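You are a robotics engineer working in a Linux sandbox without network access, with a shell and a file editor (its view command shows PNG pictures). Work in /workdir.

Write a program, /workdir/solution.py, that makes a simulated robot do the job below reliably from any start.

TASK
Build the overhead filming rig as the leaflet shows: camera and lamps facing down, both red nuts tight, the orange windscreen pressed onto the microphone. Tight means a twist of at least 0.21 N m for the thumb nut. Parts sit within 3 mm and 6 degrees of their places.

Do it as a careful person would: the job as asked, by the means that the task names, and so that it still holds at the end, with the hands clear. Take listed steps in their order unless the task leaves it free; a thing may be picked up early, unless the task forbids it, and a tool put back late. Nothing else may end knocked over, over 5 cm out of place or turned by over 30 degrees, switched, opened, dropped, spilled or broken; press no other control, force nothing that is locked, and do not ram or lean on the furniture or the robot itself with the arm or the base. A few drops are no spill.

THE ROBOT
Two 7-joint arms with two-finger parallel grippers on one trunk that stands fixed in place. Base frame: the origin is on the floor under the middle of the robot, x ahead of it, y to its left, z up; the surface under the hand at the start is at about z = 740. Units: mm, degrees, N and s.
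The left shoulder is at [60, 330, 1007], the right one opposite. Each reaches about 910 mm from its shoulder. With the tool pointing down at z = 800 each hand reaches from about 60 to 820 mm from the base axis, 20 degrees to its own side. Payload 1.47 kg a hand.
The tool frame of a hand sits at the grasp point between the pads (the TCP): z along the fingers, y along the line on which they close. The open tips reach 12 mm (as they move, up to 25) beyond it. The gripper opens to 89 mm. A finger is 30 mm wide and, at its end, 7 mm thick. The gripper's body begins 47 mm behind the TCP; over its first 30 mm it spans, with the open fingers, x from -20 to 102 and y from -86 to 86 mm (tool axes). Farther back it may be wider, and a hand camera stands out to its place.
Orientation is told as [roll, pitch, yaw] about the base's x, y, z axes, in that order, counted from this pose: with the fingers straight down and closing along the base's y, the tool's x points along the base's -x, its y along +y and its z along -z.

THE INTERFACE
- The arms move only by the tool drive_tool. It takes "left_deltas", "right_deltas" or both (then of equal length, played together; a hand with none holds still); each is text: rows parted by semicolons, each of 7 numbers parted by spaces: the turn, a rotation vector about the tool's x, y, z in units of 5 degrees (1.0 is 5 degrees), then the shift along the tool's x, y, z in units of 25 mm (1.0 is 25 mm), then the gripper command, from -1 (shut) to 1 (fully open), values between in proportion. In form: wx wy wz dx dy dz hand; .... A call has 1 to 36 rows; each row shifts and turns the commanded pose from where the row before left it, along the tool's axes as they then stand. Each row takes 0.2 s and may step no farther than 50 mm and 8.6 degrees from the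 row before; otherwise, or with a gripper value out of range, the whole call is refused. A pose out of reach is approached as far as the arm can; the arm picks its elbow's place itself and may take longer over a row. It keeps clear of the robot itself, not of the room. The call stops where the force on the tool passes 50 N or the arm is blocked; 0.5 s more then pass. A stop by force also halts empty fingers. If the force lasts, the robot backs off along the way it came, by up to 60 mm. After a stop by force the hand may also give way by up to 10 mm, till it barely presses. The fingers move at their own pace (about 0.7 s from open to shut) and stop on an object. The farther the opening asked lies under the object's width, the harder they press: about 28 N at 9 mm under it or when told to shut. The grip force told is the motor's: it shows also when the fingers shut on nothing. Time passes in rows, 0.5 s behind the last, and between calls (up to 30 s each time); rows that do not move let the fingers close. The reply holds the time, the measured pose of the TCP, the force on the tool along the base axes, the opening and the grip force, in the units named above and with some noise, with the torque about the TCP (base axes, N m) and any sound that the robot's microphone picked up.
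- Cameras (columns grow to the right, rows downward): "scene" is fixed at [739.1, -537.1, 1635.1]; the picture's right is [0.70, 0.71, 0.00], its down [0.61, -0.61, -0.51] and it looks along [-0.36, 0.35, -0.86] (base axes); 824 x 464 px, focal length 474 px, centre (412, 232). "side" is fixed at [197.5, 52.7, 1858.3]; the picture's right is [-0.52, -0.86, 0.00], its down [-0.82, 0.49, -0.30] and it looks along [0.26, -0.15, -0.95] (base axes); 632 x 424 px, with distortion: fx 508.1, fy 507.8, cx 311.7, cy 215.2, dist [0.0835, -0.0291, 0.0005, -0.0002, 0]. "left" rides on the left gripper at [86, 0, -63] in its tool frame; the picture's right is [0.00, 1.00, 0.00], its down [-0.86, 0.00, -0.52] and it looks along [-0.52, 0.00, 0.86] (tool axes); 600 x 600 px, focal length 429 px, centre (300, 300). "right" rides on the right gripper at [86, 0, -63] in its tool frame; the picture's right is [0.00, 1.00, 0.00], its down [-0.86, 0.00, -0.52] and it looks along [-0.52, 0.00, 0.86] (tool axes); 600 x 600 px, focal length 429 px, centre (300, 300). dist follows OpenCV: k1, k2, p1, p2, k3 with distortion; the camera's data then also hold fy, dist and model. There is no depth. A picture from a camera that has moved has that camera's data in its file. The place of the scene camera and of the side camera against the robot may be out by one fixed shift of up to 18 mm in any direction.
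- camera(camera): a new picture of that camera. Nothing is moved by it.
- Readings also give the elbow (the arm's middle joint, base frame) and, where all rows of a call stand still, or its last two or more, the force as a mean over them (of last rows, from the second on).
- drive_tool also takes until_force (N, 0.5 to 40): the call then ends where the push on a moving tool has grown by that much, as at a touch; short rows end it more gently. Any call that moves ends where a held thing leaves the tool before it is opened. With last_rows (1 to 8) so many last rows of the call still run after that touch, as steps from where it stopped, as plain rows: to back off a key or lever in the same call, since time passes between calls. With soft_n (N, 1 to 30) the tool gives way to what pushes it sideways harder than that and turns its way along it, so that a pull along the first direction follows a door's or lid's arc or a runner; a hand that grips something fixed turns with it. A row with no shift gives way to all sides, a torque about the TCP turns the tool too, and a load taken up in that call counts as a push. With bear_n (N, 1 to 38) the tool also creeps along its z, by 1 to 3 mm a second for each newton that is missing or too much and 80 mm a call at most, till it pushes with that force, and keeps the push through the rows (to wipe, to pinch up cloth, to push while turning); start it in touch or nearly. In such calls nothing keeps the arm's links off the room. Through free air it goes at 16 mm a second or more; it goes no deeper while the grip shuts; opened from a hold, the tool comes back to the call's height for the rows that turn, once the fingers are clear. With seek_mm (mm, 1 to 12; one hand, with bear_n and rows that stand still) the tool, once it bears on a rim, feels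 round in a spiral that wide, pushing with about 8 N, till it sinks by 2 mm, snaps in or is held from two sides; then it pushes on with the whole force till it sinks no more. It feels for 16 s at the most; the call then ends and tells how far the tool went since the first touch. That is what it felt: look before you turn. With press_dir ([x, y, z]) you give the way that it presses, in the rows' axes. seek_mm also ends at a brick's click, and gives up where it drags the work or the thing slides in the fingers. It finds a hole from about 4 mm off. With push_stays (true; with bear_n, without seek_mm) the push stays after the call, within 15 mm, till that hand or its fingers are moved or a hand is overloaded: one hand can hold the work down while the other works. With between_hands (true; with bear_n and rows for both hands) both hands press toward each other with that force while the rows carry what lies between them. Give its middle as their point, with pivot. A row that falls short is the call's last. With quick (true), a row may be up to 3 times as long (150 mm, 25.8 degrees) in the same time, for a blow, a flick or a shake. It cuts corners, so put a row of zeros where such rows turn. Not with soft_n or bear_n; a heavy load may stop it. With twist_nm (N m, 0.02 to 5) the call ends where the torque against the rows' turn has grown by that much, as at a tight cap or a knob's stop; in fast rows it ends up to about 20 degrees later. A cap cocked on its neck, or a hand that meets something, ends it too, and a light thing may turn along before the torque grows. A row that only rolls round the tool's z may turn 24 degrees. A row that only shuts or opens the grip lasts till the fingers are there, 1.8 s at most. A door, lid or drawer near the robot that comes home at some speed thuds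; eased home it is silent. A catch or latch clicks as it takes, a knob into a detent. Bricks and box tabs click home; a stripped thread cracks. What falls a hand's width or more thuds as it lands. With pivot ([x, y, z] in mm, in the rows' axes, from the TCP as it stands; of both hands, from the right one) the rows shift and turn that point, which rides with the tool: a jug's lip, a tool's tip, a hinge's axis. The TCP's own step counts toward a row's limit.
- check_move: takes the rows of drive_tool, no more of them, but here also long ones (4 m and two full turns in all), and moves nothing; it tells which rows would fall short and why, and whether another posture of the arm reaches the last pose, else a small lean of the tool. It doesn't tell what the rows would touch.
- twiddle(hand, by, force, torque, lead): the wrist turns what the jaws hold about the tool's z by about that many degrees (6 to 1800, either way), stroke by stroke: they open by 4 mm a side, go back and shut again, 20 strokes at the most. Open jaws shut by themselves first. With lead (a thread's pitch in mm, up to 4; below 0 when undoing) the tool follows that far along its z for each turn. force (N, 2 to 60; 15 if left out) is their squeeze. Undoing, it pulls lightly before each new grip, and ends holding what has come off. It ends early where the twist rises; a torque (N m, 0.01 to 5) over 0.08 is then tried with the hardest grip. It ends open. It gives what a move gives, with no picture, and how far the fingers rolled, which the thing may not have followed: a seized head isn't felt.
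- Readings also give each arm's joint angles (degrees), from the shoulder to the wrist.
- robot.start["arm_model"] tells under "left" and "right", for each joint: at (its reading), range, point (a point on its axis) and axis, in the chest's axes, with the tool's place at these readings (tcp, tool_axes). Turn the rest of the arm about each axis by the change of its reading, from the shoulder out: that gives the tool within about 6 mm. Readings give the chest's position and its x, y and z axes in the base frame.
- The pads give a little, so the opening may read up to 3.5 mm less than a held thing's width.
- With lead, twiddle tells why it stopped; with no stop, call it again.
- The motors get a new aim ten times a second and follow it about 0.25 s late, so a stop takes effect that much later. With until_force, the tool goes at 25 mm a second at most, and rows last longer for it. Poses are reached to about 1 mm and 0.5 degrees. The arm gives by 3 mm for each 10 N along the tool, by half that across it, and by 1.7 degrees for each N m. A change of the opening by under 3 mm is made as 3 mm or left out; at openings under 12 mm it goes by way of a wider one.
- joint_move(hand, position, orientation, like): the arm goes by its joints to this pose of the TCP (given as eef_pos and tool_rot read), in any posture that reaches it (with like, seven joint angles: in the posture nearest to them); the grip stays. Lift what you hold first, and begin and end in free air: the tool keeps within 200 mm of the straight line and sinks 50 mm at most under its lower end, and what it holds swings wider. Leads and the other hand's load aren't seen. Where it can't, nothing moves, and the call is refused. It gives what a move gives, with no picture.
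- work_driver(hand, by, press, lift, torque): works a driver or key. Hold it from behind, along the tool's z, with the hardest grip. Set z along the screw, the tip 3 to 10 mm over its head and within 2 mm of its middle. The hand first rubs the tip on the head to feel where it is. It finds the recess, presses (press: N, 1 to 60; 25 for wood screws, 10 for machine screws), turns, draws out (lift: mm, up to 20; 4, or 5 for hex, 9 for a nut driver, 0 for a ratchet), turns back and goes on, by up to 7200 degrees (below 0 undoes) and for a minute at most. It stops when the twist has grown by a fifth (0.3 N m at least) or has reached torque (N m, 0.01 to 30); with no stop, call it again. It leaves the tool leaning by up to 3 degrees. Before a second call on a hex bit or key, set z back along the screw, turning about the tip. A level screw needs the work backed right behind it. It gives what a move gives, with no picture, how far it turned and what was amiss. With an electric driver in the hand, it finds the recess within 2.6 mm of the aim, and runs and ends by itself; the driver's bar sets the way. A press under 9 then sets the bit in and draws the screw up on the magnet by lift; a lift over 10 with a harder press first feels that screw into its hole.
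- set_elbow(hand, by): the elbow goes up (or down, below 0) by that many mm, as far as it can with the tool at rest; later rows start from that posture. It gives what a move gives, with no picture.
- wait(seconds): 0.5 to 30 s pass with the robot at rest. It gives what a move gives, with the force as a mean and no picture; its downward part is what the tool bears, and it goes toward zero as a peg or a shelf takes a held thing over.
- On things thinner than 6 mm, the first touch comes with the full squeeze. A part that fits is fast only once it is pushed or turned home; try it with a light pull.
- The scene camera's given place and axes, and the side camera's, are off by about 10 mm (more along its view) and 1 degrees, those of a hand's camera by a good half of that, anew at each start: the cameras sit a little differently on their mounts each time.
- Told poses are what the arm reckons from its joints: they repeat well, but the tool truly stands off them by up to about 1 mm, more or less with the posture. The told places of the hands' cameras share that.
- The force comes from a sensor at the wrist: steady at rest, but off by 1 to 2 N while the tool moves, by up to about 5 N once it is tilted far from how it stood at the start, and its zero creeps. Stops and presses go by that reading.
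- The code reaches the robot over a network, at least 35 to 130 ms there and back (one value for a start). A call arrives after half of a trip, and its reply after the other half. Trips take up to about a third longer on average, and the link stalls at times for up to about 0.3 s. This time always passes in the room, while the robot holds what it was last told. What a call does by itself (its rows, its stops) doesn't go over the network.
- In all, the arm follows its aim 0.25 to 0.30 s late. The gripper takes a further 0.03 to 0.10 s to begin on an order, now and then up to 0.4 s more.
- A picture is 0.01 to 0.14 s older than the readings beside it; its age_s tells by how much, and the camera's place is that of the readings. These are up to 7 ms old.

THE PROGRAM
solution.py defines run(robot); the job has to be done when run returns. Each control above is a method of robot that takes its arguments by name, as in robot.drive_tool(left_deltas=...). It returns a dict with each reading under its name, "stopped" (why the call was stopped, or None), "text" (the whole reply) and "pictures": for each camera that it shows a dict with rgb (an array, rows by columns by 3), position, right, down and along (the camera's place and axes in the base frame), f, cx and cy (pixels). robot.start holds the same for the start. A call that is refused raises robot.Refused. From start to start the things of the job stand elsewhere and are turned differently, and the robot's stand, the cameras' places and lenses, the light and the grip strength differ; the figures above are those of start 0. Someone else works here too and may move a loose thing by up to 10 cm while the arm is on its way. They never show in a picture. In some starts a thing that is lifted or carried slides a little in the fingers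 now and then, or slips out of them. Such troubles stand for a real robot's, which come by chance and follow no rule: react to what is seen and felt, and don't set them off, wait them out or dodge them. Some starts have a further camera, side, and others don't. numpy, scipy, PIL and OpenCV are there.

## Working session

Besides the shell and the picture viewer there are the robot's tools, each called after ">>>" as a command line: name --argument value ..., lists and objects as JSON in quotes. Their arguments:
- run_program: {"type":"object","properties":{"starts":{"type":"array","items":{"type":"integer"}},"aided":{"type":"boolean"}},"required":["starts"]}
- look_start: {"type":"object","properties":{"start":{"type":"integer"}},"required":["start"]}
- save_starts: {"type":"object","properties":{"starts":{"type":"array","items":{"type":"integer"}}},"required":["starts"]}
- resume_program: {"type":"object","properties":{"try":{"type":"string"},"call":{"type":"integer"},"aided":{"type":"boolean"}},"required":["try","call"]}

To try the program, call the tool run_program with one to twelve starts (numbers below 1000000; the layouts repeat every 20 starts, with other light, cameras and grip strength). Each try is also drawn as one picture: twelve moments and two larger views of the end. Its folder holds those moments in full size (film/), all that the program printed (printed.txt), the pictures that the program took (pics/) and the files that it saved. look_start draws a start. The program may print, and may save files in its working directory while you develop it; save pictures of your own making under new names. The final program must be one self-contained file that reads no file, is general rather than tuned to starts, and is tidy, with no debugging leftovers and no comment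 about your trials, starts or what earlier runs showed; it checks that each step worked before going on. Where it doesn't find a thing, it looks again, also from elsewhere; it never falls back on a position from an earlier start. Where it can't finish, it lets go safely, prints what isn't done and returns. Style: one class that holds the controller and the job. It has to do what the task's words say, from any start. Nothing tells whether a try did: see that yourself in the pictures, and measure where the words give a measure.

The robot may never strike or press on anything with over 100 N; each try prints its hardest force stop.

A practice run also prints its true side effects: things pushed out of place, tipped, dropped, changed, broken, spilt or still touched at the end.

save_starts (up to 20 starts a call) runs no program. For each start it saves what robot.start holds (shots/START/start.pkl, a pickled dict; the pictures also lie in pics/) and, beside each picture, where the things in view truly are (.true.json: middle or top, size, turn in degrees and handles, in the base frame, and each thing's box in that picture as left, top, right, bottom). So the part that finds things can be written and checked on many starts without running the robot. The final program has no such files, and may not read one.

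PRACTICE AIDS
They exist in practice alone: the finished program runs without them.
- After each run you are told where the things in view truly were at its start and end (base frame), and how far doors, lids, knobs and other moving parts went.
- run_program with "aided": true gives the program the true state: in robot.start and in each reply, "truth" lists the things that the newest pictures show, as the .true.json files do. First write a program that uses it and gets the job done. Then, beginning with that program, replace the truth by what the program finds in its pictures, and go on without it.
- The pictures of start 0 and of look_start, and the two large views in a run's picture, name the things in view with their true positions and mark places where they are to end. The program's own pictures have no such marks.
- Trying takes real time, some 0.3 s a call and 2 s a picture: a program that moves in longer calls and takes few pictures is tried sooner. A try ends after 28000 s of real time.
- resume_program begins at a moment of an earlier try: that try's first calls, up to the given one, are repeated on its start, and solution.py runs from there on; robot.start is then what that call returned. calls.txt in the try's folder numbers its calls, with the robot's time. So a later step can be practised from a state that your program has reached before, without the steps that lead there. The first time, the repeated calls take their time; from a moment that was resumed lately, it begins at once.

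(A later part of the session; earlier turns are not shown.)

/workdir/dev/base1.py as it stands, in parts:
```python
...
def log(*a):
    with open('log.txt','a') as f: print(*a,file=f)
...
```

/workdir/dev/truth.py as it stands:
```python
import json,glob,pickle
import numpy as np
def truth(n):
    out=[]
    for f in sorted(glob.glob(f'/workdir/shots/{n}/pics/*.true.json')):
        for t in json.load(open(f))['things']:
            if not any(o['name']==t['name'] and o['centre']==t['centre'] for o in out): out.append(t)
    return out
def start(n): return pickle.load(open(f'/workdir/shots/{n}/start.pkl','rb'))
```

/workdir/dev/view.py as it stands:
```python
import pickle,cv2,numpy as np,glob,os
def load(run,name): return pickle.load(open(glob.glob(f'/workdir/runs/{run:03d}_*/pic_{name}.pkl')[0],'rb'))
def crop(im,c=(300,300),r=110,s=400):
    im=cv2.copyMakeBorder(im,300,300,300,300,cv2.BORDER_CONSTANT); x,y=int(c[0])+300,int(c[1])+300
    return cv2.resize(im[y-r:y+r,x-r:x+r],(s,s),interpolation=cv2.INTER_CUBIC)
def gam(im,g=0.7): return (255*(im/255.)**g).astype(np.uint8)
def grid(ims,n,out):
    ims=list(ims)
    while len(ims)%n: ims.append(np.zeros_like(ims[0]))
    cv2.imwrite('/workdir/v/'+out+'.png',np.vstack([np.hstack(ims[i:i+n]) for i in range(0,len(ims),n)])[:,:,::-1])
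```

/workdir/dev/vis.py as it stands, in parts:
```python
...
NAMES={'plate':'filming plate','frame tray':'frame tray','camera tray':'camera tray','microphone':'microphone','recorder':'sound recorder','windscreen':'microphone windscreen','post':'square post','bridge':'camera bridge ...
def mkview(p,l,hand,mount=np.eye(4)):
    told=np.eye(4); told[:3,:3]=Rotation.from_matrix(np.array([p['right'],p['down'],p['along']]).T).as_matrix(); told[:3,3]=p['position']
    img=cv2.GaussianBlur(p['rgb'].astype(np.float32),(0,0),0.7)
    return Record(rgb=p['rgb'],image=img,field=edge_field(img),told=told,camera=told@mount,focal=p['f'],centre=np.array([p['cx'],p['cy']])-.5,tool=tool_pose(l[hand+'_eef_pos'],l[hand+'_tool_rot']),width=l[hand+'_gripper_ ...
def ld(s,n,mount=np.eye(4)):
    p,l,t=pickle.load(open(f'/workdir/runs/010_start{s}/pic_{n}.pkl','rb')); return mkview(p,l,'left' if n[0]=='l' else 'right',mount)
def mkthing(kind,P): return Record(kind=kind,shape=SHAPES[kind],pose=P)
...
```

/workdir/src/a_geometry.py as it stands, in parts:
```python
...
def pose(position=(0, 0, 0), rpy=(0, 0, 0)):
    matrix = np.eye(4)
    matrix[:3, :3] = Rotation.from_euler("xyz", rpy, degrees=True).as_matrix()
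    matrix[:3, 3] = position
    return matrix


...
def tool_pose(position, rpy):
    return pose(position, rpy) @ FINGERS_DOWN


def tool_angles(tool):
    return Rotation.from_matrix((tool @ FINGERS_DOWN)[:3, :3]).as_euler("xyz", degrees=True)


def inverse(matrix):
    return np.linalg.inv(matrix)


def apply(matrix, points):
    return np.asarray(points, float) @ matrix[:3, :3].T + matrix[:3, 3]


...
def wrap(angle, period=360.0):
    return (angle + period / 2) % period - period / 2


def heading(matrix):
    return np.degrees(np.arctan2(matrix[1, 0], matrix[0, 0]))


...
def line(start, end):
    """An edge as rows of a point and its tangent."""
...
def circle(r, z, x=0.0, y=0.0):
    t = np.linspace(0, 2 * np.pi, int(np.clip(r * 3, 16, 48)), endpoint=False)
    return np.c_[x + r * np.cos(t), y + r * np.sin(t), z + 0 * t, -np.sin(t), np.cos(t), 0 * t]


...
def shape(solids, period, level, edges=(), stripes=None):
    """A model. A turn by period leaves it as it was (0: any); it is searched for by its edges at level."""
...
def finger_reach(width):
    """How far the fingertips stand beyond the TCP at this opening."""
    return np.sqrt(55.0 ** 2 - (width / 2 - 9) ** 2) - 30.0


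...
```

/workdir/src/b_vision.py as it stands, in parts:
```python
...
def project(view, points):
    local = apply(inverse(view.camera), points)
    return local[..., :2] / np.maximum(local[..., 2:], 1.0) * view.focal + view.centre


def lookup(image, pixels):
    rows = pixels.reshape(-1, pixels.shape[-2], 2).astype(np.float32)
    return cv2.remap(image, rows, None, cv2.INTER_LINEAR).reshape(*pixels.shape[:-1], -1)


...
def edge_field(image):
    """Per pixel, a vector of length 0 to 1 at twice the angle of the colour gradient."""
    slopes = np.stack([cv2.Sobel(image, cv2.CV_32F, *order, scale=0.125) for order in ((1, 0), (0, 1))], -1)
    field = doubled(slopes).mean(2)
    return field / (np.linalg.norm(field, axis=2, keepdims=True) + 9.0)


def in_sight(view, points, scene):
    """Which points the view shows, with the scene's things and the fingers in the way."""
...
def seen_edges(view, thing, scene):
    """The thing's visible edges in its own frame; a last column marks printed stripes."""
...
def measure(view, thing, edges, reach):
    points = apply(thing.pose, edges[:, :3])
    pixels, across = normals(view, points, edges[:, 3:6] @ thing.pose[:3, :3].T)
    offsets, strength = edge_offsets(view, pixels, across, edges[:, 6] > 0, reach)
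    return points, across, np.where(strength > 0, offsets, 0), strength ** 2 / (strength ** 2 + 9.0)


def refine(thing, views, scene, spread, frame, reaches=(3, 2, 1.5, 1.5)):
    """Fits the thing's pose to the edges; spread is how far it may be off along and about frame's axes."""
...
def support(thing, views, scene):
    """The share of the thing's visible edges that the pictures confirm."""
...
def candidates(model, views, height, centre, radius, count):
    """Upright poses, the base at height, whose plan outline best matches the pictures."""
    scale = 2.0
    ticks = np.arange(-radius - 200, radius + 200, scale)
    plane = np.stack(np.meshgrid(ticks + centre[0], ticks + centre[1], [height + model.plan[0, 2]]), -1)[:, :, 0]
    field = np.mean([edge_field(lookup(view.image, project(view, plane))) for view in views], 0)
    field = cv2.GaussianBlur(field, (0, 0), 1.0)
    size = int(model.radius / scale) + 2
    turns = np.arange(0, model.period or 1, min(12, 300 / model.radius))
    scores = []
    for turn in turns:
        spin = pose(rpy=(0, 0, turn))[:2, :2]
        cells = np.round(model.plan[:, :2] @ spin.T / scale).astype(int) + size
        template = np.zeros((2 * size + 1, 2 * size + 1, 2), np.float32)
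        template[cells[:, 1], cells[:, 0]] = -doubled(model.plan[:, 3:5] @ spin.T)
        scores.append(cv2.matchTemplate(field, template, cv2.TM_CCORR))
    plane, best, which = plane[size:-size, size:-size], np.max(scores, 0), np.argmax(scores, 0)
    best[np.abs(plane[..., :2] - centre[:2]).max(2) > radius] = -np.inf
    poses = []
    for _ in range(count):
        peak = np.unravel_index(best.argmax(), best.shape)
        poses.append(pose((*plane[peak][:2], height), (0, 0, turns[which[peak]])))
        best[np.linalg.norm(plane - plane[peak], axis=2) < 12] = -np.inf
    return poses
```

```bash
cd /workdir; cat > /tmp/a.py <<'E'
exec(open('/workdir/dev/vis.py').read())
for s in (1,17,3):
    for h in 'lr':
        for n in range(1,7):
            v=ld(s,f'{h}{n}'); M=inverse(v.tool)@v.told; print(s,h,n,M[:3,3],Rotation.from_matrix(M[:3,:3]).as_euler('xyz',degrees=True))
grid([ld(17,f'r{n}').rgb for n in (1,2,3)],3,'out')
E
time python3 /tmp/a.py; cat runs/010_start17/log.txt | cut -c1-230
```

```text
1 l 1 [ 86.44   0.34 -62.62] [-31.2    0.15  90.06]
1 l 2 [ 85.49  -0.5  -63.19] [-31.07  -0.06  90.15]
1 l 3 [ 85.91   0.44 -62.68] [-31.16  -0.04  90.1 ]
1 l 4 [ 85.07   0.29 -63.15] [-31.17  -0.05  90.08]
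1 l 5 [ 85.55   0.17 -62.97] [-31.21  -0.03  90.06]
1 l 6 [ 85.26  -0.24 -63.3 ] [-31.12  -0.04  90.09]
1 r 1 [ 86.    -0.82 -63.44] [-31.22  -0.    90.08]
1 r 2 [ 86.83   0.61 -62.98] [-31.09  -0.04  90.03]
1 r 3 [ 86.94  -0.44 -63.05] [-31.12  -0.07  90.08]
1 r 4 [ 86.47  -0.64 -63.14] [-31.11  -0.05  90.08]
1 r 5 [ 86.68  -0.72 -63.23] [-31.11  -0.    90.15]
1 r 6 [ 86.8   -0.73 -63.43] [-31.15  -0.03  90.09]
17 l 1 [ 86.31   0.41 -62.65] [-31.1   -0.    90.04]
17 l 2 [ 85.47  -0.21 -63.12] [-31.13   0.05  89.97]
17 l 3 [ 86.42   0.3  -62.86] [-31.12  -0.05  89.98]
17 l 4 [ 85.78   0.42 -62.92] [-31.14   0.03  90.01]
17 l 5 [ 85.99   0.32 -62.72] [-31.12   0.04  90.03]
17 l 6 [ 85.66  -0.06 -63.04] [-31.07   0.05  90.03]
17 r 1 [ 82.98  -0.19 -58.36] [-31.13  -0.07  90.02]
17 r 2 [ 83.76   0.36 -57.77] [-31.18  -0.01  90.  ]
17 r 3 [ 83.13  -0.5  -58.03] [-31.1    0.    90.04]
17 r 4 [ 83.1   -0.54 -58.06] [-31.12  -0.01  89.98]
17 r 5 [ 83.08  -0.49 -58.49] [-31.12   0.02  90.  ]
17 r 6 [ 82.84  -0.58 -58.12] [-31.12  -0.04  90.  ]
3 l 1 [ 86.58   0.31 -62.24] [-31.06  -0.1   90.  ]
3 l 2 [ 85.3   -0.12 -63.3 ] [-31.22   0.06  89.93]
3 l 3 [ 85.85   0.6  -62.7 ] [-31.03   0.08  89.99]
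3 l 4 [ 85.48   0.31 -63.12] [-31.14   0.13  89.92]
3 l 5 [ 85.8    0.57 -62.94] [-31.13   0.06  89.9 ]
3 l 6 [ 85.59   0.06 -62.84] [-31.21   0.09  89.9 ]
3 r 1 [ 85.83  -0.46 -63.77] [-31.     0.    89.95]
3 r 2 [ 86.81   0.48 -63.18] [-31.24  -0.    90.03]
3 r 3 [ 86.84  -0.68 -63.32] [-31.21   0.1   89.98]
3 r 4 [ 86.51  -0.62 -62.87] [-31.21   0.12  89.98]
3 r 5 [ 86.71  -0.78 -63.3 ] [-31.18   0.15  89.96]
3 r 6 [ 85.93  -0.87 -62.86] [-31.18   0.08  89.94]
jump [ 330. -400. 1120.] like [-15. -37.   0. 124.  -0.  93. -15.] r t 3.5 [330.3, -399.6, 1120.4] [0.0, 0.0, 179.9] F [-0.2, 0.0, 0.2] T [0.0, -0.02, 0.0] w 88.8 0.0 J [-13, -37, 0, 124, 0, 92, -14] 
jump [ 489.2   57.9 1129.5] like [ 32. -19.   0. 123.   1.  41.  -0.] l t 7.0 [489.0, 58.2, 1129.4] [0.8, 34.4, 148.2] F [0.6, -0.9, 0.4] T [0.14, 0.18, 0.08] w 88.8 0.1 J [32, -18, 0, 123, 1, 41, 0] 
jump [595.  -58.7 987.4] like [  25.   36.    0.   69.   33.   75. -104.] l t 11.0 [595.0, -58.8, 988.2] [-6.0, 31.8, 57.6] F [0.2, 0.4, 0.4] T [0.02, 0.04, -0.02] w 88.8 0.0 J [24, 35, 1, 69, 32, 74, -103] 
jump [ 543.4 -121.3  987.4] like [ 54.  36.   0.  69. -33.  75. 104.] l t 17.0 [543.4, -121.4, 987.3] [5.8, 31.8, -136.7] F [0.6, -1.6, -0.1] T [0.15, 0.1, 0.19] w 88.8 0.0 J [54, 36, 0, 69, -33, 75, 103] 
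jump [ 603.9 -118.7 1000.2] like [40. 34.  0. 70. -0. 59. -0.] l t 20.9 [603.7, -118.7, 1000.5] [-0.1, 17.2, 140.5] F [0.1, -0.2, 0.0] T [0.04, 0.05, 0.02] w 88.8 0.0 J [39, 34, 0, 69, 0, 59, 0] 
jump [ 368.5  201.4 1099.4] like [ 23. -57.   0. 152.  -2.  51.   1.] l t 24.6 [368.4, 201.9, 1099.2] [-1.8, 34.6, 156.2] F [0.6, -1.0, 0.2] T [0.13, 0.15, 0.11] w 88.8 0.1 J [23, -56, 0, 151, -1, 50, 0] 
jump [ 577.2  152.1 1106.1] like [ 21.  -7.   0. 111.  -7.  50.   2.] l t 27.7 [577.5, 152.0, 1106.2] [-7.0, 26.0, 156.2] F [0.6, -1.0, 0.1] T [0.12, 0.13, 0.1] w 88.8 0.1 J [18, -6, 2, 111, -7, 49, 1] 
jump [ 480.9  301.8 1101.7] like [  1. -35.   0. 139.  12.  44.  -5.] l t 30.1 [480.8, 301.3, 1101.9] [10.2, 32.3, -176.7] F [0.8, -1.4, 0.2] T [0.16, 0.17, 0.13] w 88.8 0.1 J [1, -35, 0, 139, 11, 43, -4] 
jump [ 330.  400. 1120.] like [-15. -37.   0. 124.   0.  93. -15.] l t 33.0 [329.8, 400.4, 1119.8] [0.3, 0.3, -179.8] F [-0.1, 0.0, -0.2] T [-0.01, 0.01, 0.0] w 88.8 0.0 J [-13, -37, 0, 124, 0, 92, -14] 
jump [549.3 -81.5 987.4] like [ 39.  13.   0. 103. -35.  68. 112.] r t 36.3 [548.8, -81.2, 987.2] [-6.0, 31.7, 119.5] F [-0.9, 1.1, 0.8] T [-0.09, -0.06, -0.01] w 88.8 0.1 J [37, 12, 1, 102, -35, 68, 112] 
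jump [ 580.6 -156.3  987.4] like [   6.   13.    0.  103.   35.   68. -112.] r t 42.6 [580.1, -156.7, 987.3] [6.0, 31.8, -74.1] F [0.5, -0.8, -0.7] T [0.14, 0.07, 0.03] w 88.8 0.1 J [3, 12, 3, 102, 34, 67, -112] 
jump [ 642.3  -86.5 1009.6] like [23. 23.  0. 82.  0. 65. -0.] r t 46.7 [642.4, -86.9, 1010.2] [0.1, 9.3, -157.4] F [0.0, 0.1, 0.0] T [0.0, 0.01, -0.01] w 88.8 0.0 J [24, 23, -2, 81, 0, 65, 0] 
jump [ 366.1 -392.9 1099.3] like [-12. -62.   0. 154.   1.  54.  -0.] r t 50.3 [365.4, -393.1, 1099.3] [-0.9, 34.9, 167.6] F [-1.0, 0.6, 1.0] T [-0.06, -0.03, -0.05] w 88.8 0.1 J [-11, -62, 0, 153, 0, 53, 0] 
jump [ 574.6 -353.2 1104.3] like [ -0. -14.   0. 120. -10.  45.   4.] r t 53.3 [574.9, -352.9, 1104.4] [8.3, 28.6, -177.0] F [-0.6, 0.3, 0.2] T [-0.05, -0.06, -0.02] w 88.8 0.0 J [0, -14, 0, 120, -9, 45, 3] 
jump [ 483.  -463.2 1101.5] like [-18. -30.   0. 135.   3.  43.  -1.] r t 56.3 [482.9, -462.9, 1101.4] [-3.0, 31.5, 160.2] F [-0.7, 0.1, 0.5] T [-0.01, -0.04, 0.01] w 88.8 0.1 J [-17, -30, 0, 135, 2, 43, 0] 
jump [ 330. -400. 1120.] like [-15. -37.   0. 124.  -0.  93. -15.] r t 59.2 [330.5, -399.8, 1119.7] [-0.2, 0.3, -179.8] F [-0.3, 0.0, 0.2] T [0.01, -0.05, 0.0] w 88.8 0.2 J [-12, -37, -1, 124, 0, 92, -13] 
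real	0m2.236s
user	0m2.188s
sys	0m0.196s
```

View /workdir/v/out.png

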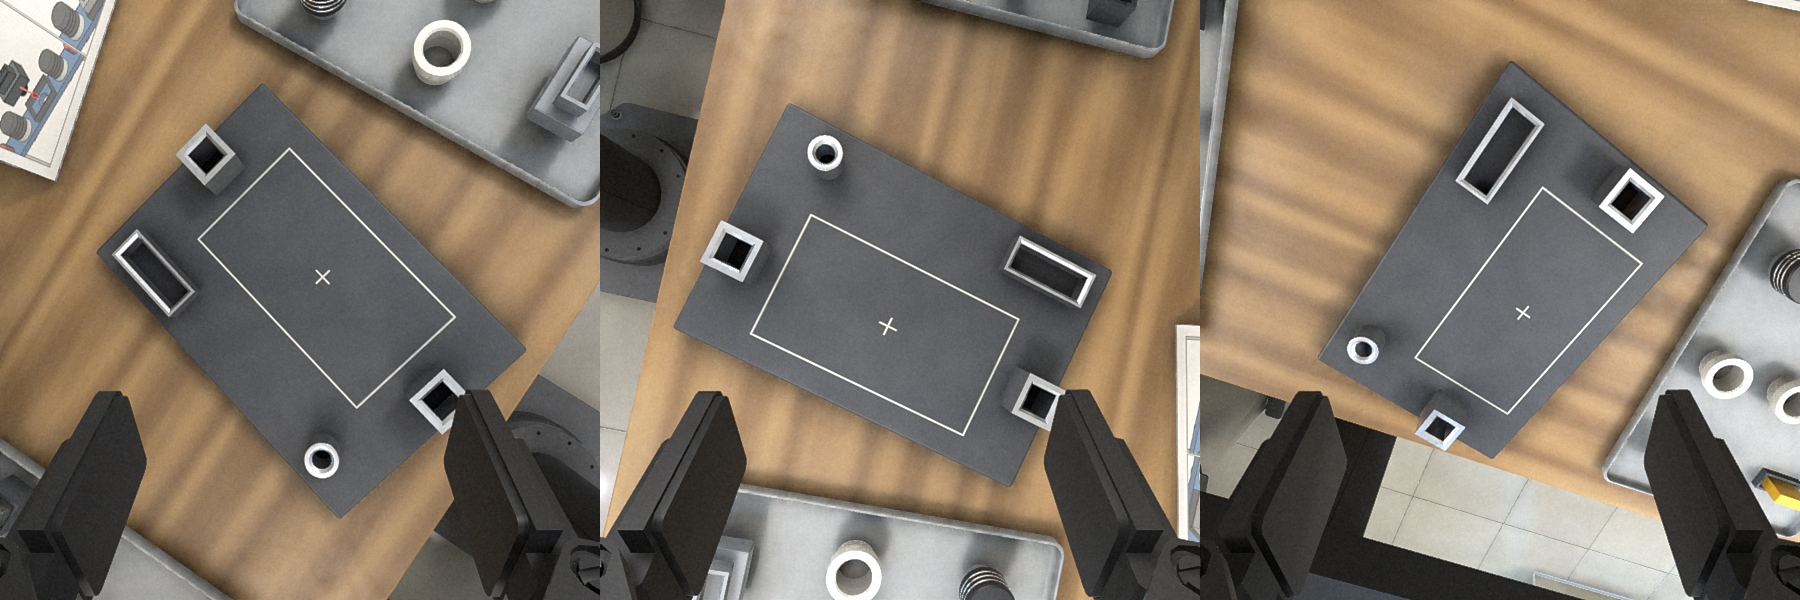

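```bash
cd /workdir; cat > /tmp/a.py <<'E'
exec(open('/workdir/dev/vis.py').read())
from scipy.optimize import least_squares
from view import load
import os
N=pose((86,0,-63),(-31.13,0,90))
for s in (1,6):
    for h in 'lr':
        for n in range(1,7):
            v=ld(s,f'{h}{n}'); print(s,h,n,v.tool[:3,3],v.told[:3,3]-(v.tool@N)[:3,3])
for name in 'mic_pre mic_grip mic_up mic_hover mic_in rec_pre rec_grip rec_up rec_hover postA_pre postA_grip postA_up postA_hover postA_in studs0 studs1 studs2'.split():
    p,l,t=load(9,name); h='right' if name[:3]=='rec' else 'left'; v=mkview(p,l,h); print(name,v.tool[:3,3],tool_angles(v.tool),v.told[:3,3]-(v.tool@N)[:3,3])
E
time python3 /tmp/a.py; ls runs/010_start17/pics | head; cat runs/010_start17/pics/*right.json | head -c 900; cat start0/pics/000_left.json
```

```text
1 l 1 [526.4 158.6 987.5] [-0.47 -0.47 -0.12]
1 l 2 [492.3  85.3 987.2] [-0.71 -0.16 -0.16]
1 l 3 [ 585.1   86.7 1009.5] [-0.21 -0.38 -0.33]
1 l 4 [ 366.1  378.7 1099.7] [-0.79 -0.43 -0.41]
1 l 5 [ 574.3  338.3 1104.6] [-0.39 -0.13 -0.26]
1 l 6 [ 482.8  460.3 1102.8] [-0.82 -0.03 -0.15]
1 r 1 [487.1 120.4 987.4] [0.29 0.76 0.44]
1 r 2 [541.8  61.  987. ] [0.1  0.91 0.47]
1 r 3 [ 564.1  137.  1005.7] [0.36 0.94 0.26]
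1 r 4 [ 369.4 -182.7 1099.3] [-0.    0.72  0.36]
1 r 5 [ 577.5 -133.2 1106. ] [0.17 0.9  0.43]
1 r 6 [ 480.9 -283.3 1101.3] [0.38 0.64 0.9 ]
6 l 1 [549.  -41.8 987.3] [ 0.08  0.56 -0.35]
6 l 2 [ 494.9 -103.3  987.6] [ 0.36  0.9  -0.11]
6 l 3 [ 572.9 -117.2 1005.3] [ 0.46  0.66 -0.24]
6 l 4 [ 369.3  189.5 1099.8] [ 0.31  0.27 -0.27]
6 l 5 [ 577.4  139.1 1106.5] [ 0.04  0.61 -0.31]
6 l 6 [ 481.5  289.2 1101.8] [ 0.68  0.77 -0.05]
6 r 1 [499.4 -67.3 987.7] [ 0.54 -0.87  0.5 ]
6 r 2 [ 535.3 -139.9  987.3] [ 0.45 -0.81  0.51]
6 r 3 [ 593.2  -65.9 1009.7] [ 0.3  -0.82  0.5 ]
6 r 4 [ 365.3 -351.  1099. ] [ 0.18 -0.67  0.25]
6 r 5 [ 574.9 -308.7 1104.6] [ 0.46 -0.67  0.33]
6 r 6 [ 482.8 -453.2 1104.2] [ 0.38 -0.71  0.42]
mic_pre [431.5 144.3 873.5] [-0.1 -0.1 90.1] [ 0.16 -0.39 -0.25]
mic_grip [431.5 144.2 834. ] [-0.1 -0.1 90.1] [ 0.06 -0.79 -0.35]
mic_up [ 431.3  143.7 1060.4] [-0.1 -0.1 90.1] [ 0.46 -0.59 -0.15]
mic_hover [345.9  35.6 879.3] [  0.   -0.1 119.8] [ 0.51 -0.88 -0.35]
mic_in [346.6  34.1 845.9] [ -0.1   0.2 119.8] [ 0.57 -0.91 -0.3 ]
rec_pre [ 447.1 -441.3  831.2] [  -0.2   -0.  -175.2] [-0.72  0.42  0.4 ]
rec_grip [ 447.4 -441.   790.8] [  -0.2    0.1 -175.2] [-0.61  0.13  0.35]
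rec_up [ 447.2 -441.6 1060.4] [  -0.2   -0.  -175.2] [-0.52  0.32  0.3 ]
rec_hover [539.8  48.6 829.9] [   0.    -0.  -176.2] [-0.71  0.3   0.2 ]
postA_pre [520.9 146.1 935.9] [   0.1    0.1 -178.8] [ 0.43 -0.61 -0.35]
postA_grip [521.  146.5 896.6] [   0.1    0.1 -178.8] [ 0.43 -0.81 -0.35]
postA_up [ 521.3  145.9 1030.8] [   0.1    0.1 -178.8] [ 0.43 -0.61 -0.35]
postA_hover [576.5 -43.7 949.8] [   0.    -0.2 -176.1] [ 0.28 -0.56 -0.2 ]
postA_in [577.2 -43.8 908.7] [   0.1   -0.1 -176.1] [ 0.6  -0.37 -0.15]
studs0 [ 410.4  -52.7 1098.3] [  0.1  31.1 180. ] [ 0.3  -0.51 -0.37]
studs1 [ 452.  -110.5 1092.6] [ 0.3 -0.  90.2] [ 0.27 -0.7  -0.2 ]
studs2 [ 489.5   -7.4 1092.8] [   0.1   -0.1 -129.9] [ 0.35 -0.63 -0.45]
000_left.json
000_left.png
000_right.json
000_right.png
000_scene.json
000_scene.png
000_side.json
000_side.png
005_left.json
005_left.png
{"position": [349.2, -344.4, 1077.1], "right": [0.0002, 1.0, -0.0001], "down": [0.8554, -0.0001, 0.518], "along": [0.518, -0.0, -0.8554], "f": 429.4, "cx": 300.0, "cy": 300.0, "age_s": 0.046}{"position": [563.5, -119.4, 1080.7], "right": [-0.8382, -0.5378, -0.0901], "down": [-0.539, 0.8423, -0.0124], "along": [0.0825, 0.0382, -0.9959], "f": 429.4, "cx": 300.0, "cy": 300.0, "age_s": 0.044}{"position": [563.4, -119.0, 1080.2], "right": [0.9719, 0.218, 0.0887], "down": [0.2199, -0.9754, -0.0132], "along": [0.0836, 0.0324, -0.996], "f": 429.4, "cx": 300.0, "cy": 300.0, "age_s": 0.039}{"position": [709.0, -58.3, 1080.7], "right": [0.3851, -0.9229, 0.0017], "down": [-0.8572, -0.3569, 0.3713], "along": [-0.3421, -0.1444, -0.9285], "f": 429.4, "cx": 300.0, "cy": 300.0, "age_s": 0.043}{"position": [400.0, -400.8, 1194.6], "right": [-0.2055, -0.9785, -0.0129], "down": [-0.9765, 0.2059, -0.0642], "{"position": [434.7, 20.3, 1115.5], "right":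 [-0.005, 1.0, 0.0015], "down": [0.8566, 0.0034, 0.516], "along": [0.516, 0.0038, -0.8566], "f": 429.4, "cx": 300.0, "cy": 300.0, "age_s": 0.046}
real	0m2.305s
user	0m2.331s
sys	0m0.152s
```

```bash
cd /workdir; python3 - <<'E'
s=open('/workdir/src/b_vision.py').read()
s=s.replace('''    return field / (np.linalg.norm(field, axis=2, keepdims=True) + 9.0)''','''    energy = np.linalg.norm(field, axis=2, keepdims=True)
    return field / (energy + 6 + 6 * np.median(energy[energy > 0]))''')
s=s.replace('''    field = np.mean([edge_field(lookup(view.image, project(view, plane))) for view in views], 0)
''','''    field = np.mean([edge_field(lookup(cv2.GaussianBlur(view.image, (0, 0), 1.0), project(view, plane)))
                     for view in views], 0)
''')
open('/workdir/src/b_vision.py','w').write(s)
s=open('/workdir/dev/vis.py').read()
s=s.replace("    img=cv2","    tool=told@inverse(NOM); tool[:3,3]=l[hand+'_eef_pos']; raw=told; told=tool@NOM\n    img=cv2").replace("tool=tool_pose(l[hand+'_eef_pos'],l[hand+'_tool_rot'])","tool=tool,raw=raw").replace("def mkview","NOM=pose((86,0,-63),(-31.13,0,90))\ndef mkview")
open('/workdir/dev/vis.py','w').write(s)
E
cat > /tmp/a.py <<'E'
exec(open('/workdir/dev/vis.py').read())
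from scipy.optimize import least_squares
out={}
for s in (1,3,6,8,11,17,18,25):
    T=[t for t in truth(s) if t['name']=='filming plate'][0]
    for h in 'lr':
        sights=[]; vs=[]
        for n in ([0] if h=='l' else [])+[1,2,3]:
            t0=time.time(); v=ld(s,f'{h}{n}'); best=[]
            for P in candidates(SHAPES['plate'],[v],756,np.array([*T['centre'][:2],0]),40,1):
                for flip in (0,180):
                    th=mkthing('plate',P@pose((0,25,0))@pose(rpy=(0,0,flip))@pose((0,-25,0)))
                    refine(th,[v],[],[8,8,10,1,1,3],th.pose,(10,7,5,3,2,1.5)); best.append((support(th,[v],[]),th))
            best.sort(key=lambda b:-b[0]); th=best[0][1]
            sights.append((v,th.pose)); vs.append((round(float(best[0][0]),2),round(float(best[1][0]),2)))
        corners=SHAPES['plate'].stripes[::14,:3]
        def res(x):
            M=pose(x[:3],x[3:6]); P=pose(x[6:9],x[9:12]); r=[]
            for v,Q in sights:
                w=Record(**{**vars(v),'camera':v.told@M})
                r.append((project(w,apply(P,corners))-project(v,apply(Q,corners))).ravel()/.5)
            return np.r_[np.concatenate(r),x[:3]/8,x[3:6]/.7,(x[8]-756)/1,x[9:11]/.1]
        x=least_squares(res,np.r_[np.zeros(6),sights[0][1][:3,3],0,0,heading(sights[0][1])])
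        print(s,h,'mount',x.x[:6],'plate',x.x[6:9]-[*T['centre'][:2],756],round(wrap(x.x[11]-T['yaw']),2),'rms',round(np.sqrt(np.mean(x.fun[:-9]**2))/2,2),vs)
        out[s,h]=(pose(x.x[:3],x.x[3:6]),pose(x.x[6:9],x.x[9:12]))
pickle.dump(out,open('/workdir/dev/mounts.pkl','wb'))
E
time python3 /tmp/a.py
```

```text
1 l mount [ 2.52 -1.8   6.52 -0.61 -0.25 -0.34] plate [ 0.36 -0.32 -1.43] -0.28 rms 0.23 [(0.97, 0.64), (0.97, 0.7), (0.97, 0.65), (0.96, 0.64)]
1 r mount [-0.53  1.16  5.06 -0.43  0.18  0.02] plate [-0.67 -0.48  0.16] -0.01 rms 0.03 [(0.97, 0.64), (0.97, 0.64), (0.97, 0.66)]
3 l mount [-1.91  5.42 -1.39 -0.03 -0.69  0.13] plate [ 0.91 -0.97  1.02] 0.45 rms 0.09 [(0.96, 0.65), (0.96, 0.65), (0.96, 0.65), (0.96, 0.64)]
3 r mount [10.21 -6.89  5.47  0.38  0.34 -0.21] plate [ 0.47 -0.57 -0.12] 0.33 rms 0.08 [(0.97, 0.64), (0.97, 0.73), (0.97, 0.65)]
6 l mount [ 0.32  0.33 -5.99  0.62  0.05  0.15] plate [-0.29 -0.67  0.03] -0.42 rms 0.11 [(0.97, 0.65), (0.96, 0.67), (0.96, 0.66), (0.96, 0.67)]
6 r mount [-4.96  5.63 -0.38  0.72  0.32  0.08] plate [0.33 0.52 0.18] -0.77 rms 0.14 [(0.96, 0.65), (0.96, 0.65), (0.97, 0.65)]
8 l mount [-3.09  2.5   7.38 -0.16  0.23  0.11] plate [-0.03 -0.65  0.48] 0.19 rms 0.06 [(0.97, 0.67), (0.97, 0.66), (0.97, 0.66), (0.97, 0.66)]
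8 r mount [ -3.77   0.77 -11.53   0.15   0.02   0.25] plate [-1.01 -0.17  0.15] 0.06 rms 0.09 [(0.95, 0.64), (0.97, 0.66), (0.97, 0.66)]
11 l mount [-0.1  -1.85  2.56  0.98  0.49  0.43] plate [-1.31 -0.97  0.66] 0.01 rms 0.1 [(0.97, 0.66), (0.97, 0.66), (0.97, 0.65), (0.97, 0.67)]
11 r mount [-0.02  0.37 -9.32  0.05  0.09  0.26] plate [-0.25  0.22 -0.43] 0.31 rms 0.11 [(0.97, 0.66), (0.97, 0.66), (0.97, 0.67)]
17 l mount [-0.73 -0.58 -3.87 -0.34 -0.34 -0.52] plate [0.11 0.22 1.16] -0.01 rms 0.06 [(0.97, 0.66), (0.97, 0.64), (0.97, 0.65), (0.97, 0.66)]
17 r mount [  2.59  -2.05 -13.43  -0.37  -0.51  -0.03] plate [ 0.11  0.07 -0.58] 0.38 rms 0.04 [(0.93, 0.62), (0.94, 0.67), (0.97, 0.65)]
18 l mount [ 7.55 -4.57 -7.82  0.15  0.25 -0.06] plate [-0.03  0.65  0.18] -0.03 rms 0.05 [(0.96, 0.68), (0.97, 0.72), (0.96, 0.65), (0.97, 0.65)]
18 r mount [-0.82  1.68  5.6  -0.2   0.3  -0.03] plate [ 0.11  0.3  -0.24] 0.57 rms 0.06 [(0.97, 0.65), (0.97, 0.65), (0.97, 0.68)]
25 l mount [ 2.28 -0.54  3.23  0.02  0.22 -0.59] plate [0.29 0.16 0.34] -0.27 rms 0.07 [(0.97, 0.64), (0.97, 0.65), (0.96, 0.65), (0.97, 0.67)]
25 r mount [-0.45 -2.45  8.58 -0.03 -0.02 -0.54] plate [ 0.39 -0.19 -0.46] 0.44 rms 0.33 [(0.96, 0.64), (0.96, 0.65), (0.97, 0.66)]
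real	0m47.862s
user	0m47.613s
sys	0m0.311s
```

```bash
cd /workdir; cat > /tmp/a.py <<'E'
exec(open('/workdir/dev/vis.py').read())
M=pickle.load(open('dev/mounts.pkl','rb'))
ims=[]
for s,h in ((17,'r'),(3,'r'),(8,'r')):
    v=ld(s,h+'1',M[s,h][0]); tip=finger_reach(v.width); y=v.width/2
    E=np.vstack([e for sg in (-1,1) for e in (line((-15,sg*y,tip),(15,sg*y,tip)),line((-15,sg*y,tip),(-15,sg*y,tip-40)),line((15,sg*y,tip),(15,sg*y,tip-40)))])
    pts=project(v,apply(v.tool,E[:,:3]))
    for c in ((110,490),(490,490)):
        r=110;S=660; c=np.array(c); im=crop(gam(v.rgb,.5),c,r,S).copy()
        for u in (pts-c+r+.5)*S/(2*r)-.5: cv2.circle(im,(int(u[0]*16),int(u[1]*16)),18,(255,0,255),-1,cv2.LINE_AA,4)
        ims.append(im)
grid(ims[0::2]+ims[1::2],3,'out')
E
time python3 /tmp/a.py
```

```text
real	0m0.840s
user	0m0.930s
sys	0m0.082s
```

View /workdir/v/out.png

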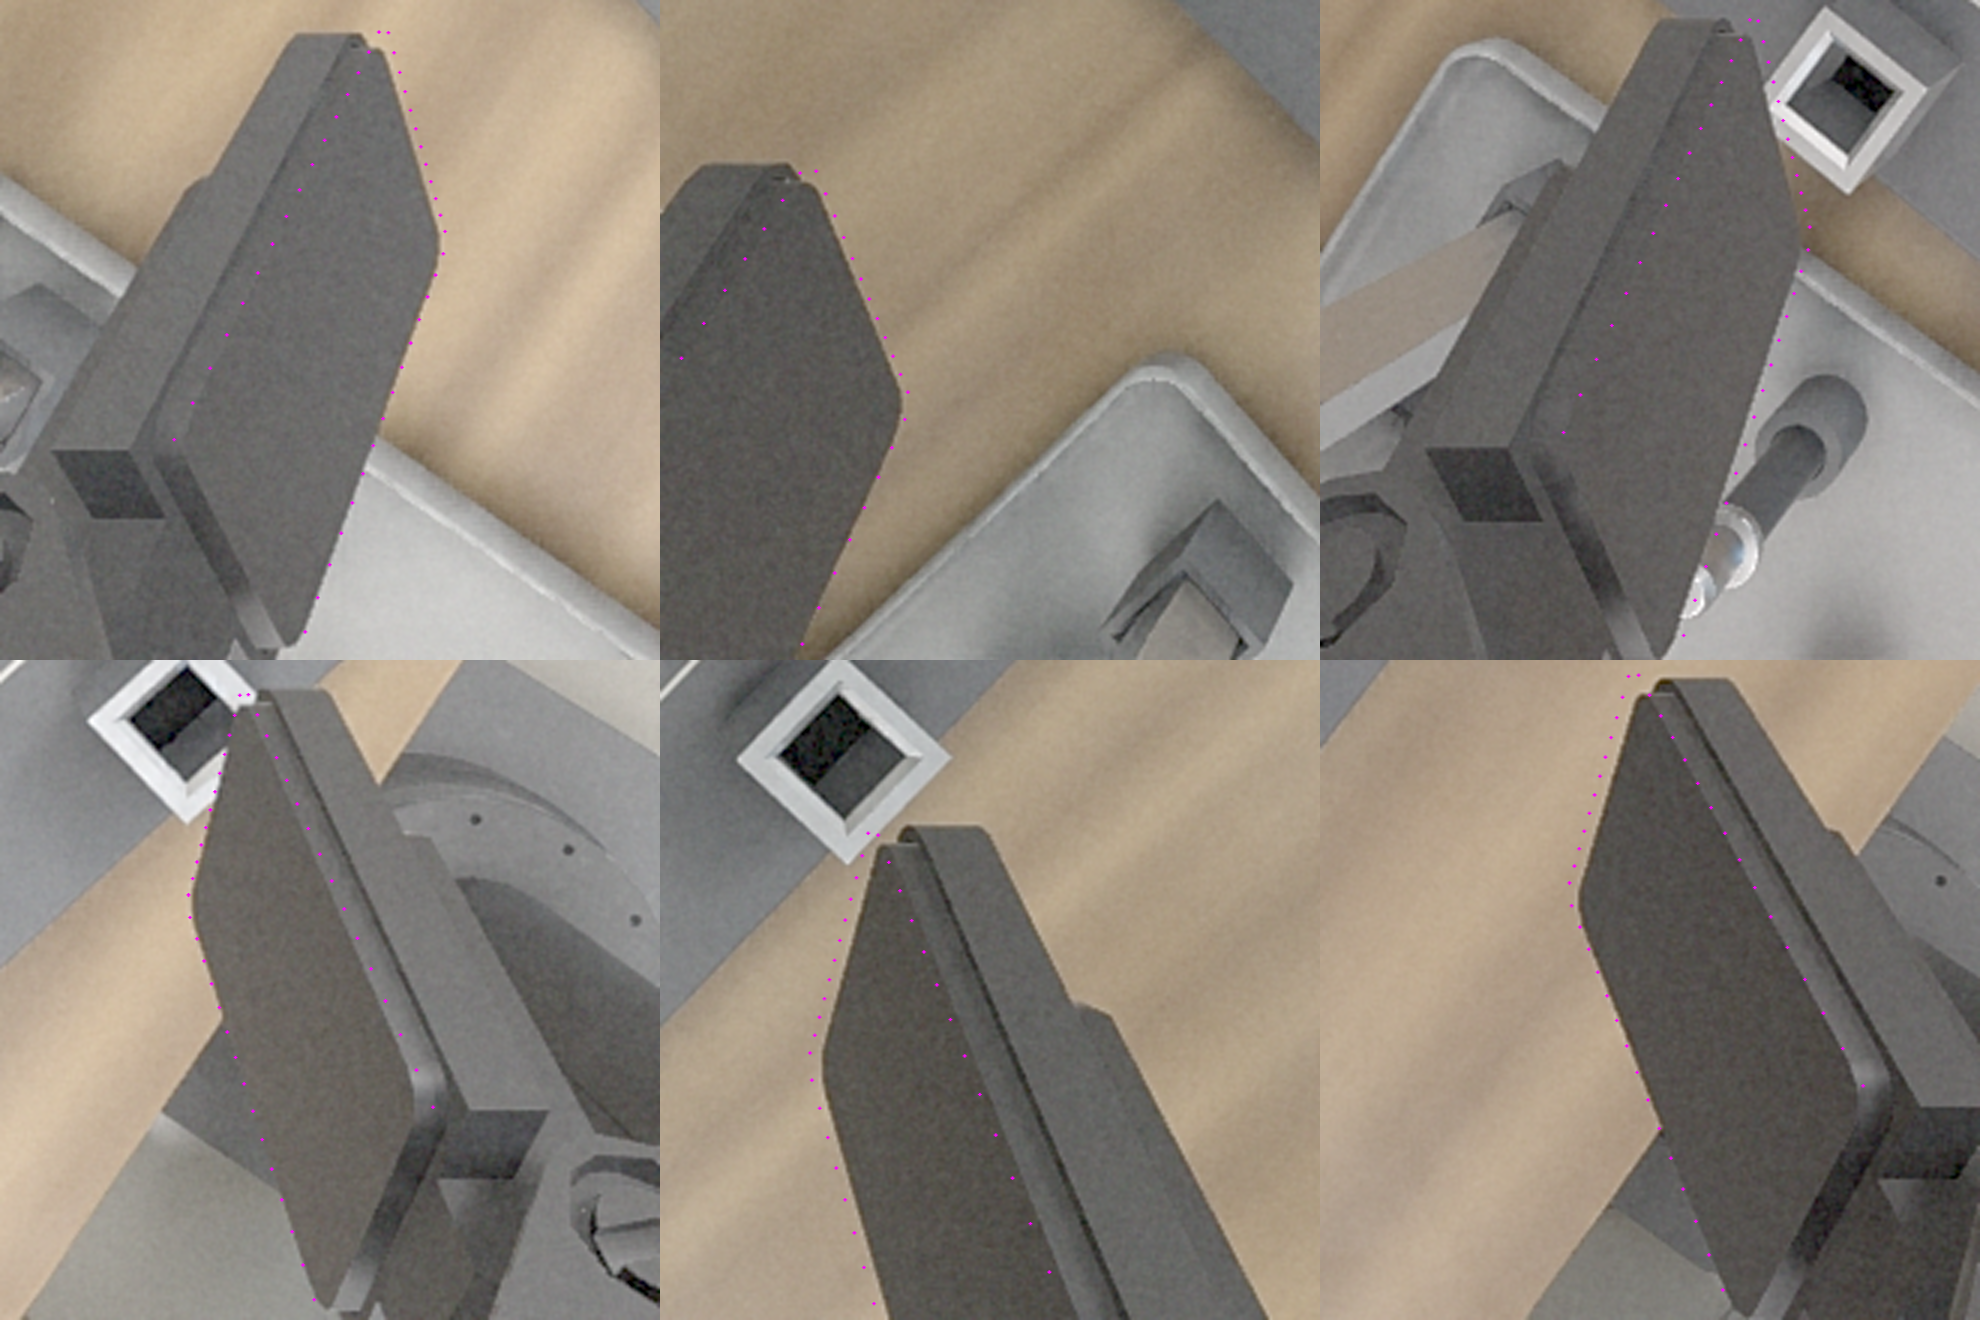

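```bash
cd /workdir; cat > /tmp/a.py <<'E'
exec(open('/workdir/dev/vis.py').read())
from scipy.optimize import least_squares
M=pickle.load(open('dev/mounts.pkl','rb'))
def fedges(d,w=88.8):
    tip=finger_reach(w); y=w/2
    return np.vstack([e for s in (-1,1) for e in (line((-12,s*(y+d[0]),tip+d[1]),(12,s*(y+d[0]),tip+d[1])),line((d[2],s*(y+d[0]),tip-4),(d[2],s*(y+d[0]),tip-30)),line((15,s*(y+d[3]),tip-3),(15,s*(y+d[3]),tip-13)),line((15,s*(y+3),tip+d[4]),(15,s*(y+6),tip+d[4])))])
d=np.array([0,-1,-15,7,-1.5])
data={}
for (s,h),(m,P) in M.items():
    L=[]
    for n in ([0] if h=='l' else [])+[1,2,3,4,5,6]:
        v=ld(s,f'{h}{n}',m); th=mkthing('plate',P.copy()); refine(th,[v],[],[2,2,2,.5,.5,1],P)
        E=seen_edges(v,th,[]); E=E[E[:,6]>0]; pl=None
        if len(E)>60 and n<4:
            pts,ac,off,w=measure(v,th,E,1.5); ok=(w>.8)&(np.abs(off)<.5); pl=(E[ok,:3],(project(v,pts)+off[:,None]*ac)[ok],ac[ok])
        F=fedges(d); f=Record(pose=v.tool); pts,ac,off,w=measure(v,f,np.c_[F,np.zeros(len(F))],4); ok=(w>.8)&(project(v,pts)[:,1]<590)
        L.append((v,pl,(ok,(project(v,pts)+off[:,None]*ac)[ok],ac[ok])))
    data[s,h]=L
def res(x,L,d,wf,split=False):
    m=pose(x[:3],x[3:6]); P=pose(x[6:9],x[9:12]); r=[];rf=[]; F=fedges(d)
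    for v,pl,(ok,q,ac) in L:
        w=Record(camera=v.told@m,focal=v.focal,centre=v.centre)
        if pl: r.append(((project(w,apply(P,pl[0]))-pl[1])*pl[2]).sum(1))
        rf.append(((project(w,apply(v.tool,F[ok,:3]))-q)*ac).sum(1))
    if split: return np.concatenate(r),np.concatenate(rf)
    return np.r_[np.concatenate(r),np.concatenate(rf)*wf,x[:3]/8,x[3:6]/.7,(x[8]-756)*1.5,x[9:11]/.05]
X={k:np.r_[m[:3,3],Rotation.from_matrix(m[:3,:3]).as_euler('xyz',degrees=True),P[:3,3],0,0,heading(P)] for k,(m,P) in M.items()}
for it in range(2):
    d=least_squares(lambda d:np.concatenate([res(X[k],data[k],d,1,True)[1] for k in X]),d,loss='soft_l1',f_scale=.5).x; print(d)
    if it==0:
        for k in X: print(k,np.round([np.median(np.abs(r)) for r in res(X[k],data[k],d,1,True)],2))
    for k in X: X[k]=least_squares(res,X[k],args=(data[k],d,.7),loss='soft_l1',f_scale=.7).x
for k in X:
    T=[t for t in truth(k[0]) if t['name']=='filming plate'][0]; x=X[k]
    print(k,x[:6],x[6:9]-[*T['centre'][:2],756],round(wrap(x[11]-T['yaw']),2),np.round([np.median(np.abs(r)) for r in res(X[k],data[k],d,1,True)],2))
    M[k]=(pose(x[:3],x[3:6]),pose(x[6:9],x[9:12]))
pickle.dump(M,open('dev/mounts2.pkl','wb'))
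E
time python3 /tmp/a.py
```

```text
[  0.04  -1.58 -14.47   7.63  -1.43]
(1, 'l') [0.15 3.99]
(1, 'r') [0.03 0.62]
(3, 'l') [0.07 1.23]
(3, 'r') [0.06 2.22]
(6, 'l') [0.07 1.21]
(6, 'r') [0.12 1.82]
(8, 'l') [0.05 1.05]
(8, 'r') [0.08 0.68]
(11, 'l') [0.08 0.66]
(11, 'r') [0.09 0.9 ]
(17, 'l') [0.06 1.01]
(17, 'r') [0.03 0.69]
(18, 'l') [0.04 0.56]
(18, 'r') [0.06 1.91]
(25, 'l') [0.05 1.75]
(25, 'r') [0.29 2.38]
[  0.05  -1.53 -14.51   7.7   -1.53]
(1, 'l') [ 2.67 -0.73  5.24 -0.45 -0.27 -0.46] [ 0.36 -0.31 -0.57] -0.15 [0.24 0.16]
(1, 'r') [-0.52  0.67  5.18 -0.51  0.17  0.18] [-0.68 -0.47  0.05] -0.17 [0.04 0.11]
(3, 'l') [-2.24  5.37 -1.35 -0.04 -0.65  0.29] [ 0.91 -1.    1.02] 0.3 [0.06 0.12]
(3, 'r') [ 9.58 -6.01  5.11  0.53  0.45 -0.23] [ 0.49 -0.59  0.06] 0.35 [0.09 0.09]
(6, 'l') [ 0.64  0.02 -5.78  0.57  0.    0.06] [-0.29 -0.66 -0.19] -0.34 [0.1  0.14]
(6, 'r') [-5.31  6.96 -0.92  0.92  0.39 -0.34] [0.35 0.55 0.5 ] -0.34 [0.11 0.1 ]
(8, 'l') [-2.82  2.77  7.7  -0.11  0.2   0.07] [-0.04 -0.64  0.25] 0.22 [0.07 0.14]
(8, 'r') [ -3.86   0.86 -11.07   0.16   0.04   0.04] [-1.02 -0.17 -0.22] 0.28 [0.1  0.08]
(11, 'l') [-0.11 -2.96  2.74  0.8   0.5   0.78] [-1.32 -0.94  0.48] -0.34 [0.11 0.21]
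(11, 'r') [ 0.54  0.96 -9.61  0.15  0.    0.39] [-0.24  0.24 -0.28] 0.18 [0.1  0.09]
(17, 'l') [-0.79 -1.07 -2.95 -0.4  -0.32 -0.53] [0.12 0.21 0.32] 0.01 [0.11 0.15]
(17, 'r') [  3.34  -2.02 -14.27  -0.38  -0.63   0.36] [ 0.1   0.05 -0.04] -0.01 [0.11 0.11]
(18, 'l') [ 7.65 -4.27 -7.71  0.21  0.24 -0.23] [-0.02  0.67  0.03] 0.14 [0.07 0.12]
(18, 'r') [-1.25  2.08  5.65 -0.13  0.37  0.38] [ 0.1   0.31 -0.32] 0.16 [0.07 0.12]
(25, 'l') [ 2.97 -0.14  3.5   0.09  0.12 -0.59] [0.3  0.2  0.15] -0.28 [0.08 0.16]
(25, 'r') [-0.87 -3.68  8.8  -0.24  0.06 -0.11] [ 0.38 -0.21 -0.58] 0.01 [0.32 0.25]
real	0m8.609s
user	0m8.201s
sys	0m1.206s
```

```bash
cd /workdir; cat > /tmp/a.py <<'E'
exec(open('/workdir/dev/vis.py').read())
M=pickle.load(open('dev/mounts2.pkl','rb'))
out={}
for s in (1,3,6,8,11,17,18,25):
    for h,kinds in (('l',['frame tray','post','microphone','windscreen','nut']),('r',['camera tray','recorder','diffuser','lamp','camera','battery'])):
        vs=[ld(s,f'{h}{n}',M[s,h][0]) for n in (4,5,6)]; scene=[mkthing('plate',M[s,h][1])]
        v=ld(s,h+'1',M[s,h][0]); grey=np.median(lookup(v.image,project(v,apply(M[s,h][1],np.c_[np.linspace(-80,80,50),np.full(50,50),np.zeros(50)]))),0)
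        for kind in kinds:
            t0=time.time(); T=[t for t in truth(s) if t['name']==NAMES[kind]]; z=740 if 'tray' in kind else 744
            c=np.array([530,300 if h=='l' else -280,0]) if 'tray' in kind else scene[1].pose[:3,3]
            res=[]
            for P in candidates(SHAPES[kind],vs,z,c,220,1 if 'tray' in kind else 6):
                th=mkthing(kind,P); refine(th,vs,scene,[3,3,.5,0,0,3 if th.shape.period else 0],P,(5,3,2,1.5)); 
                cols=[]
                for v in vs:
                    pts=apply(th.pose,th.shape.surface); pts=pts[in_sight(v,pts,scene+[th])]
                    if len(pts): cols.append(lookup(v.image,project(v,pts)))
                col=np.median(np.vstack(cols),0)/grey if cols else np.ones(3)
                e=min((np.r_[th.pose[:2,3]-t['centre'][:2],wrap(heading(th.pose)-t['yaw'],th.shape.period or 1e-3)] for t in T),key=lambda e:np.hypot(*e[:2]))
                res.append((support(th,vs,scene),e,th,np.log([col[0]/col[1],col[2]/col[1],col[1]])))
            good=[(i,r) for i,r in enumerate(res) if np.hypot(*r[1][:2])<4]; bad=[r for r in res if np.hypot(*r[1][:2])>=4]
            print(s,kind,len(T),*[f'#{i} {r[0]:.2f} {r[1].round(1)} col{r[3]}' for i,r in good],'| bad',f'{max([r[0] for r in bad]+[0]):.2f}',f'{time.time()-t0:.1f}s')
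            scene+=[r[2] for i,r in good][:len(T)] if good or 'tray' not in kind else [res[0][2]]
        out[s,h]=[(t.kind,t.pose) for t in scene]
pickle.dump(out,open('dev/scenes.pkl','wb'))
E
time python3 /tmp/a.py | sort -s -k2,3 | cut -c1-200
```

```text
1 frame tray 1 #0 0.61 [ 1.  -0.1  0.4] col[ 0.04 -0.02  0.31] | bad 0.00 2.4s
1 microphone 1 | bad 0.19 0.3s
1 nut 2 #0 0.84 [ 0.3  0.  -0. ] col[ 0.75 -0.13 -0.18] #1 0.89 [ 0.9  0.6 -0. ] col[ 0.79 -0.13 -0.21] | bad 0.64 0.3s
1 post 2 #0 0.65 [1.4 0.5 0.5] col[ 0.08 -0.09  0.18] #2 0.64 [0.8 0.5 0.1] col[ 0.04 -0.06  0.21] | bad 0.19 0.5s
1 windscreen 1 #0 0.67 [0.7 0.2 0. ] col[ 0.52 -0.68  0.14] | bad 0.32 0.3sTraceback (most recent call last):
  File "/tmp/a.py", line 19, in <module>
    e=min((np.r_[th.pose[:2,3]-t['centre'][:2],wrap(heading(th.pose)-t['yaw'],th.shape.period or 1e-3)] for t in T),key=lambda e:np.hypot(*e[:2]))
ValueError: min() iterable argument is empty

real	0m7.153s
user	0m7.082s
sys	0m0.269s
```

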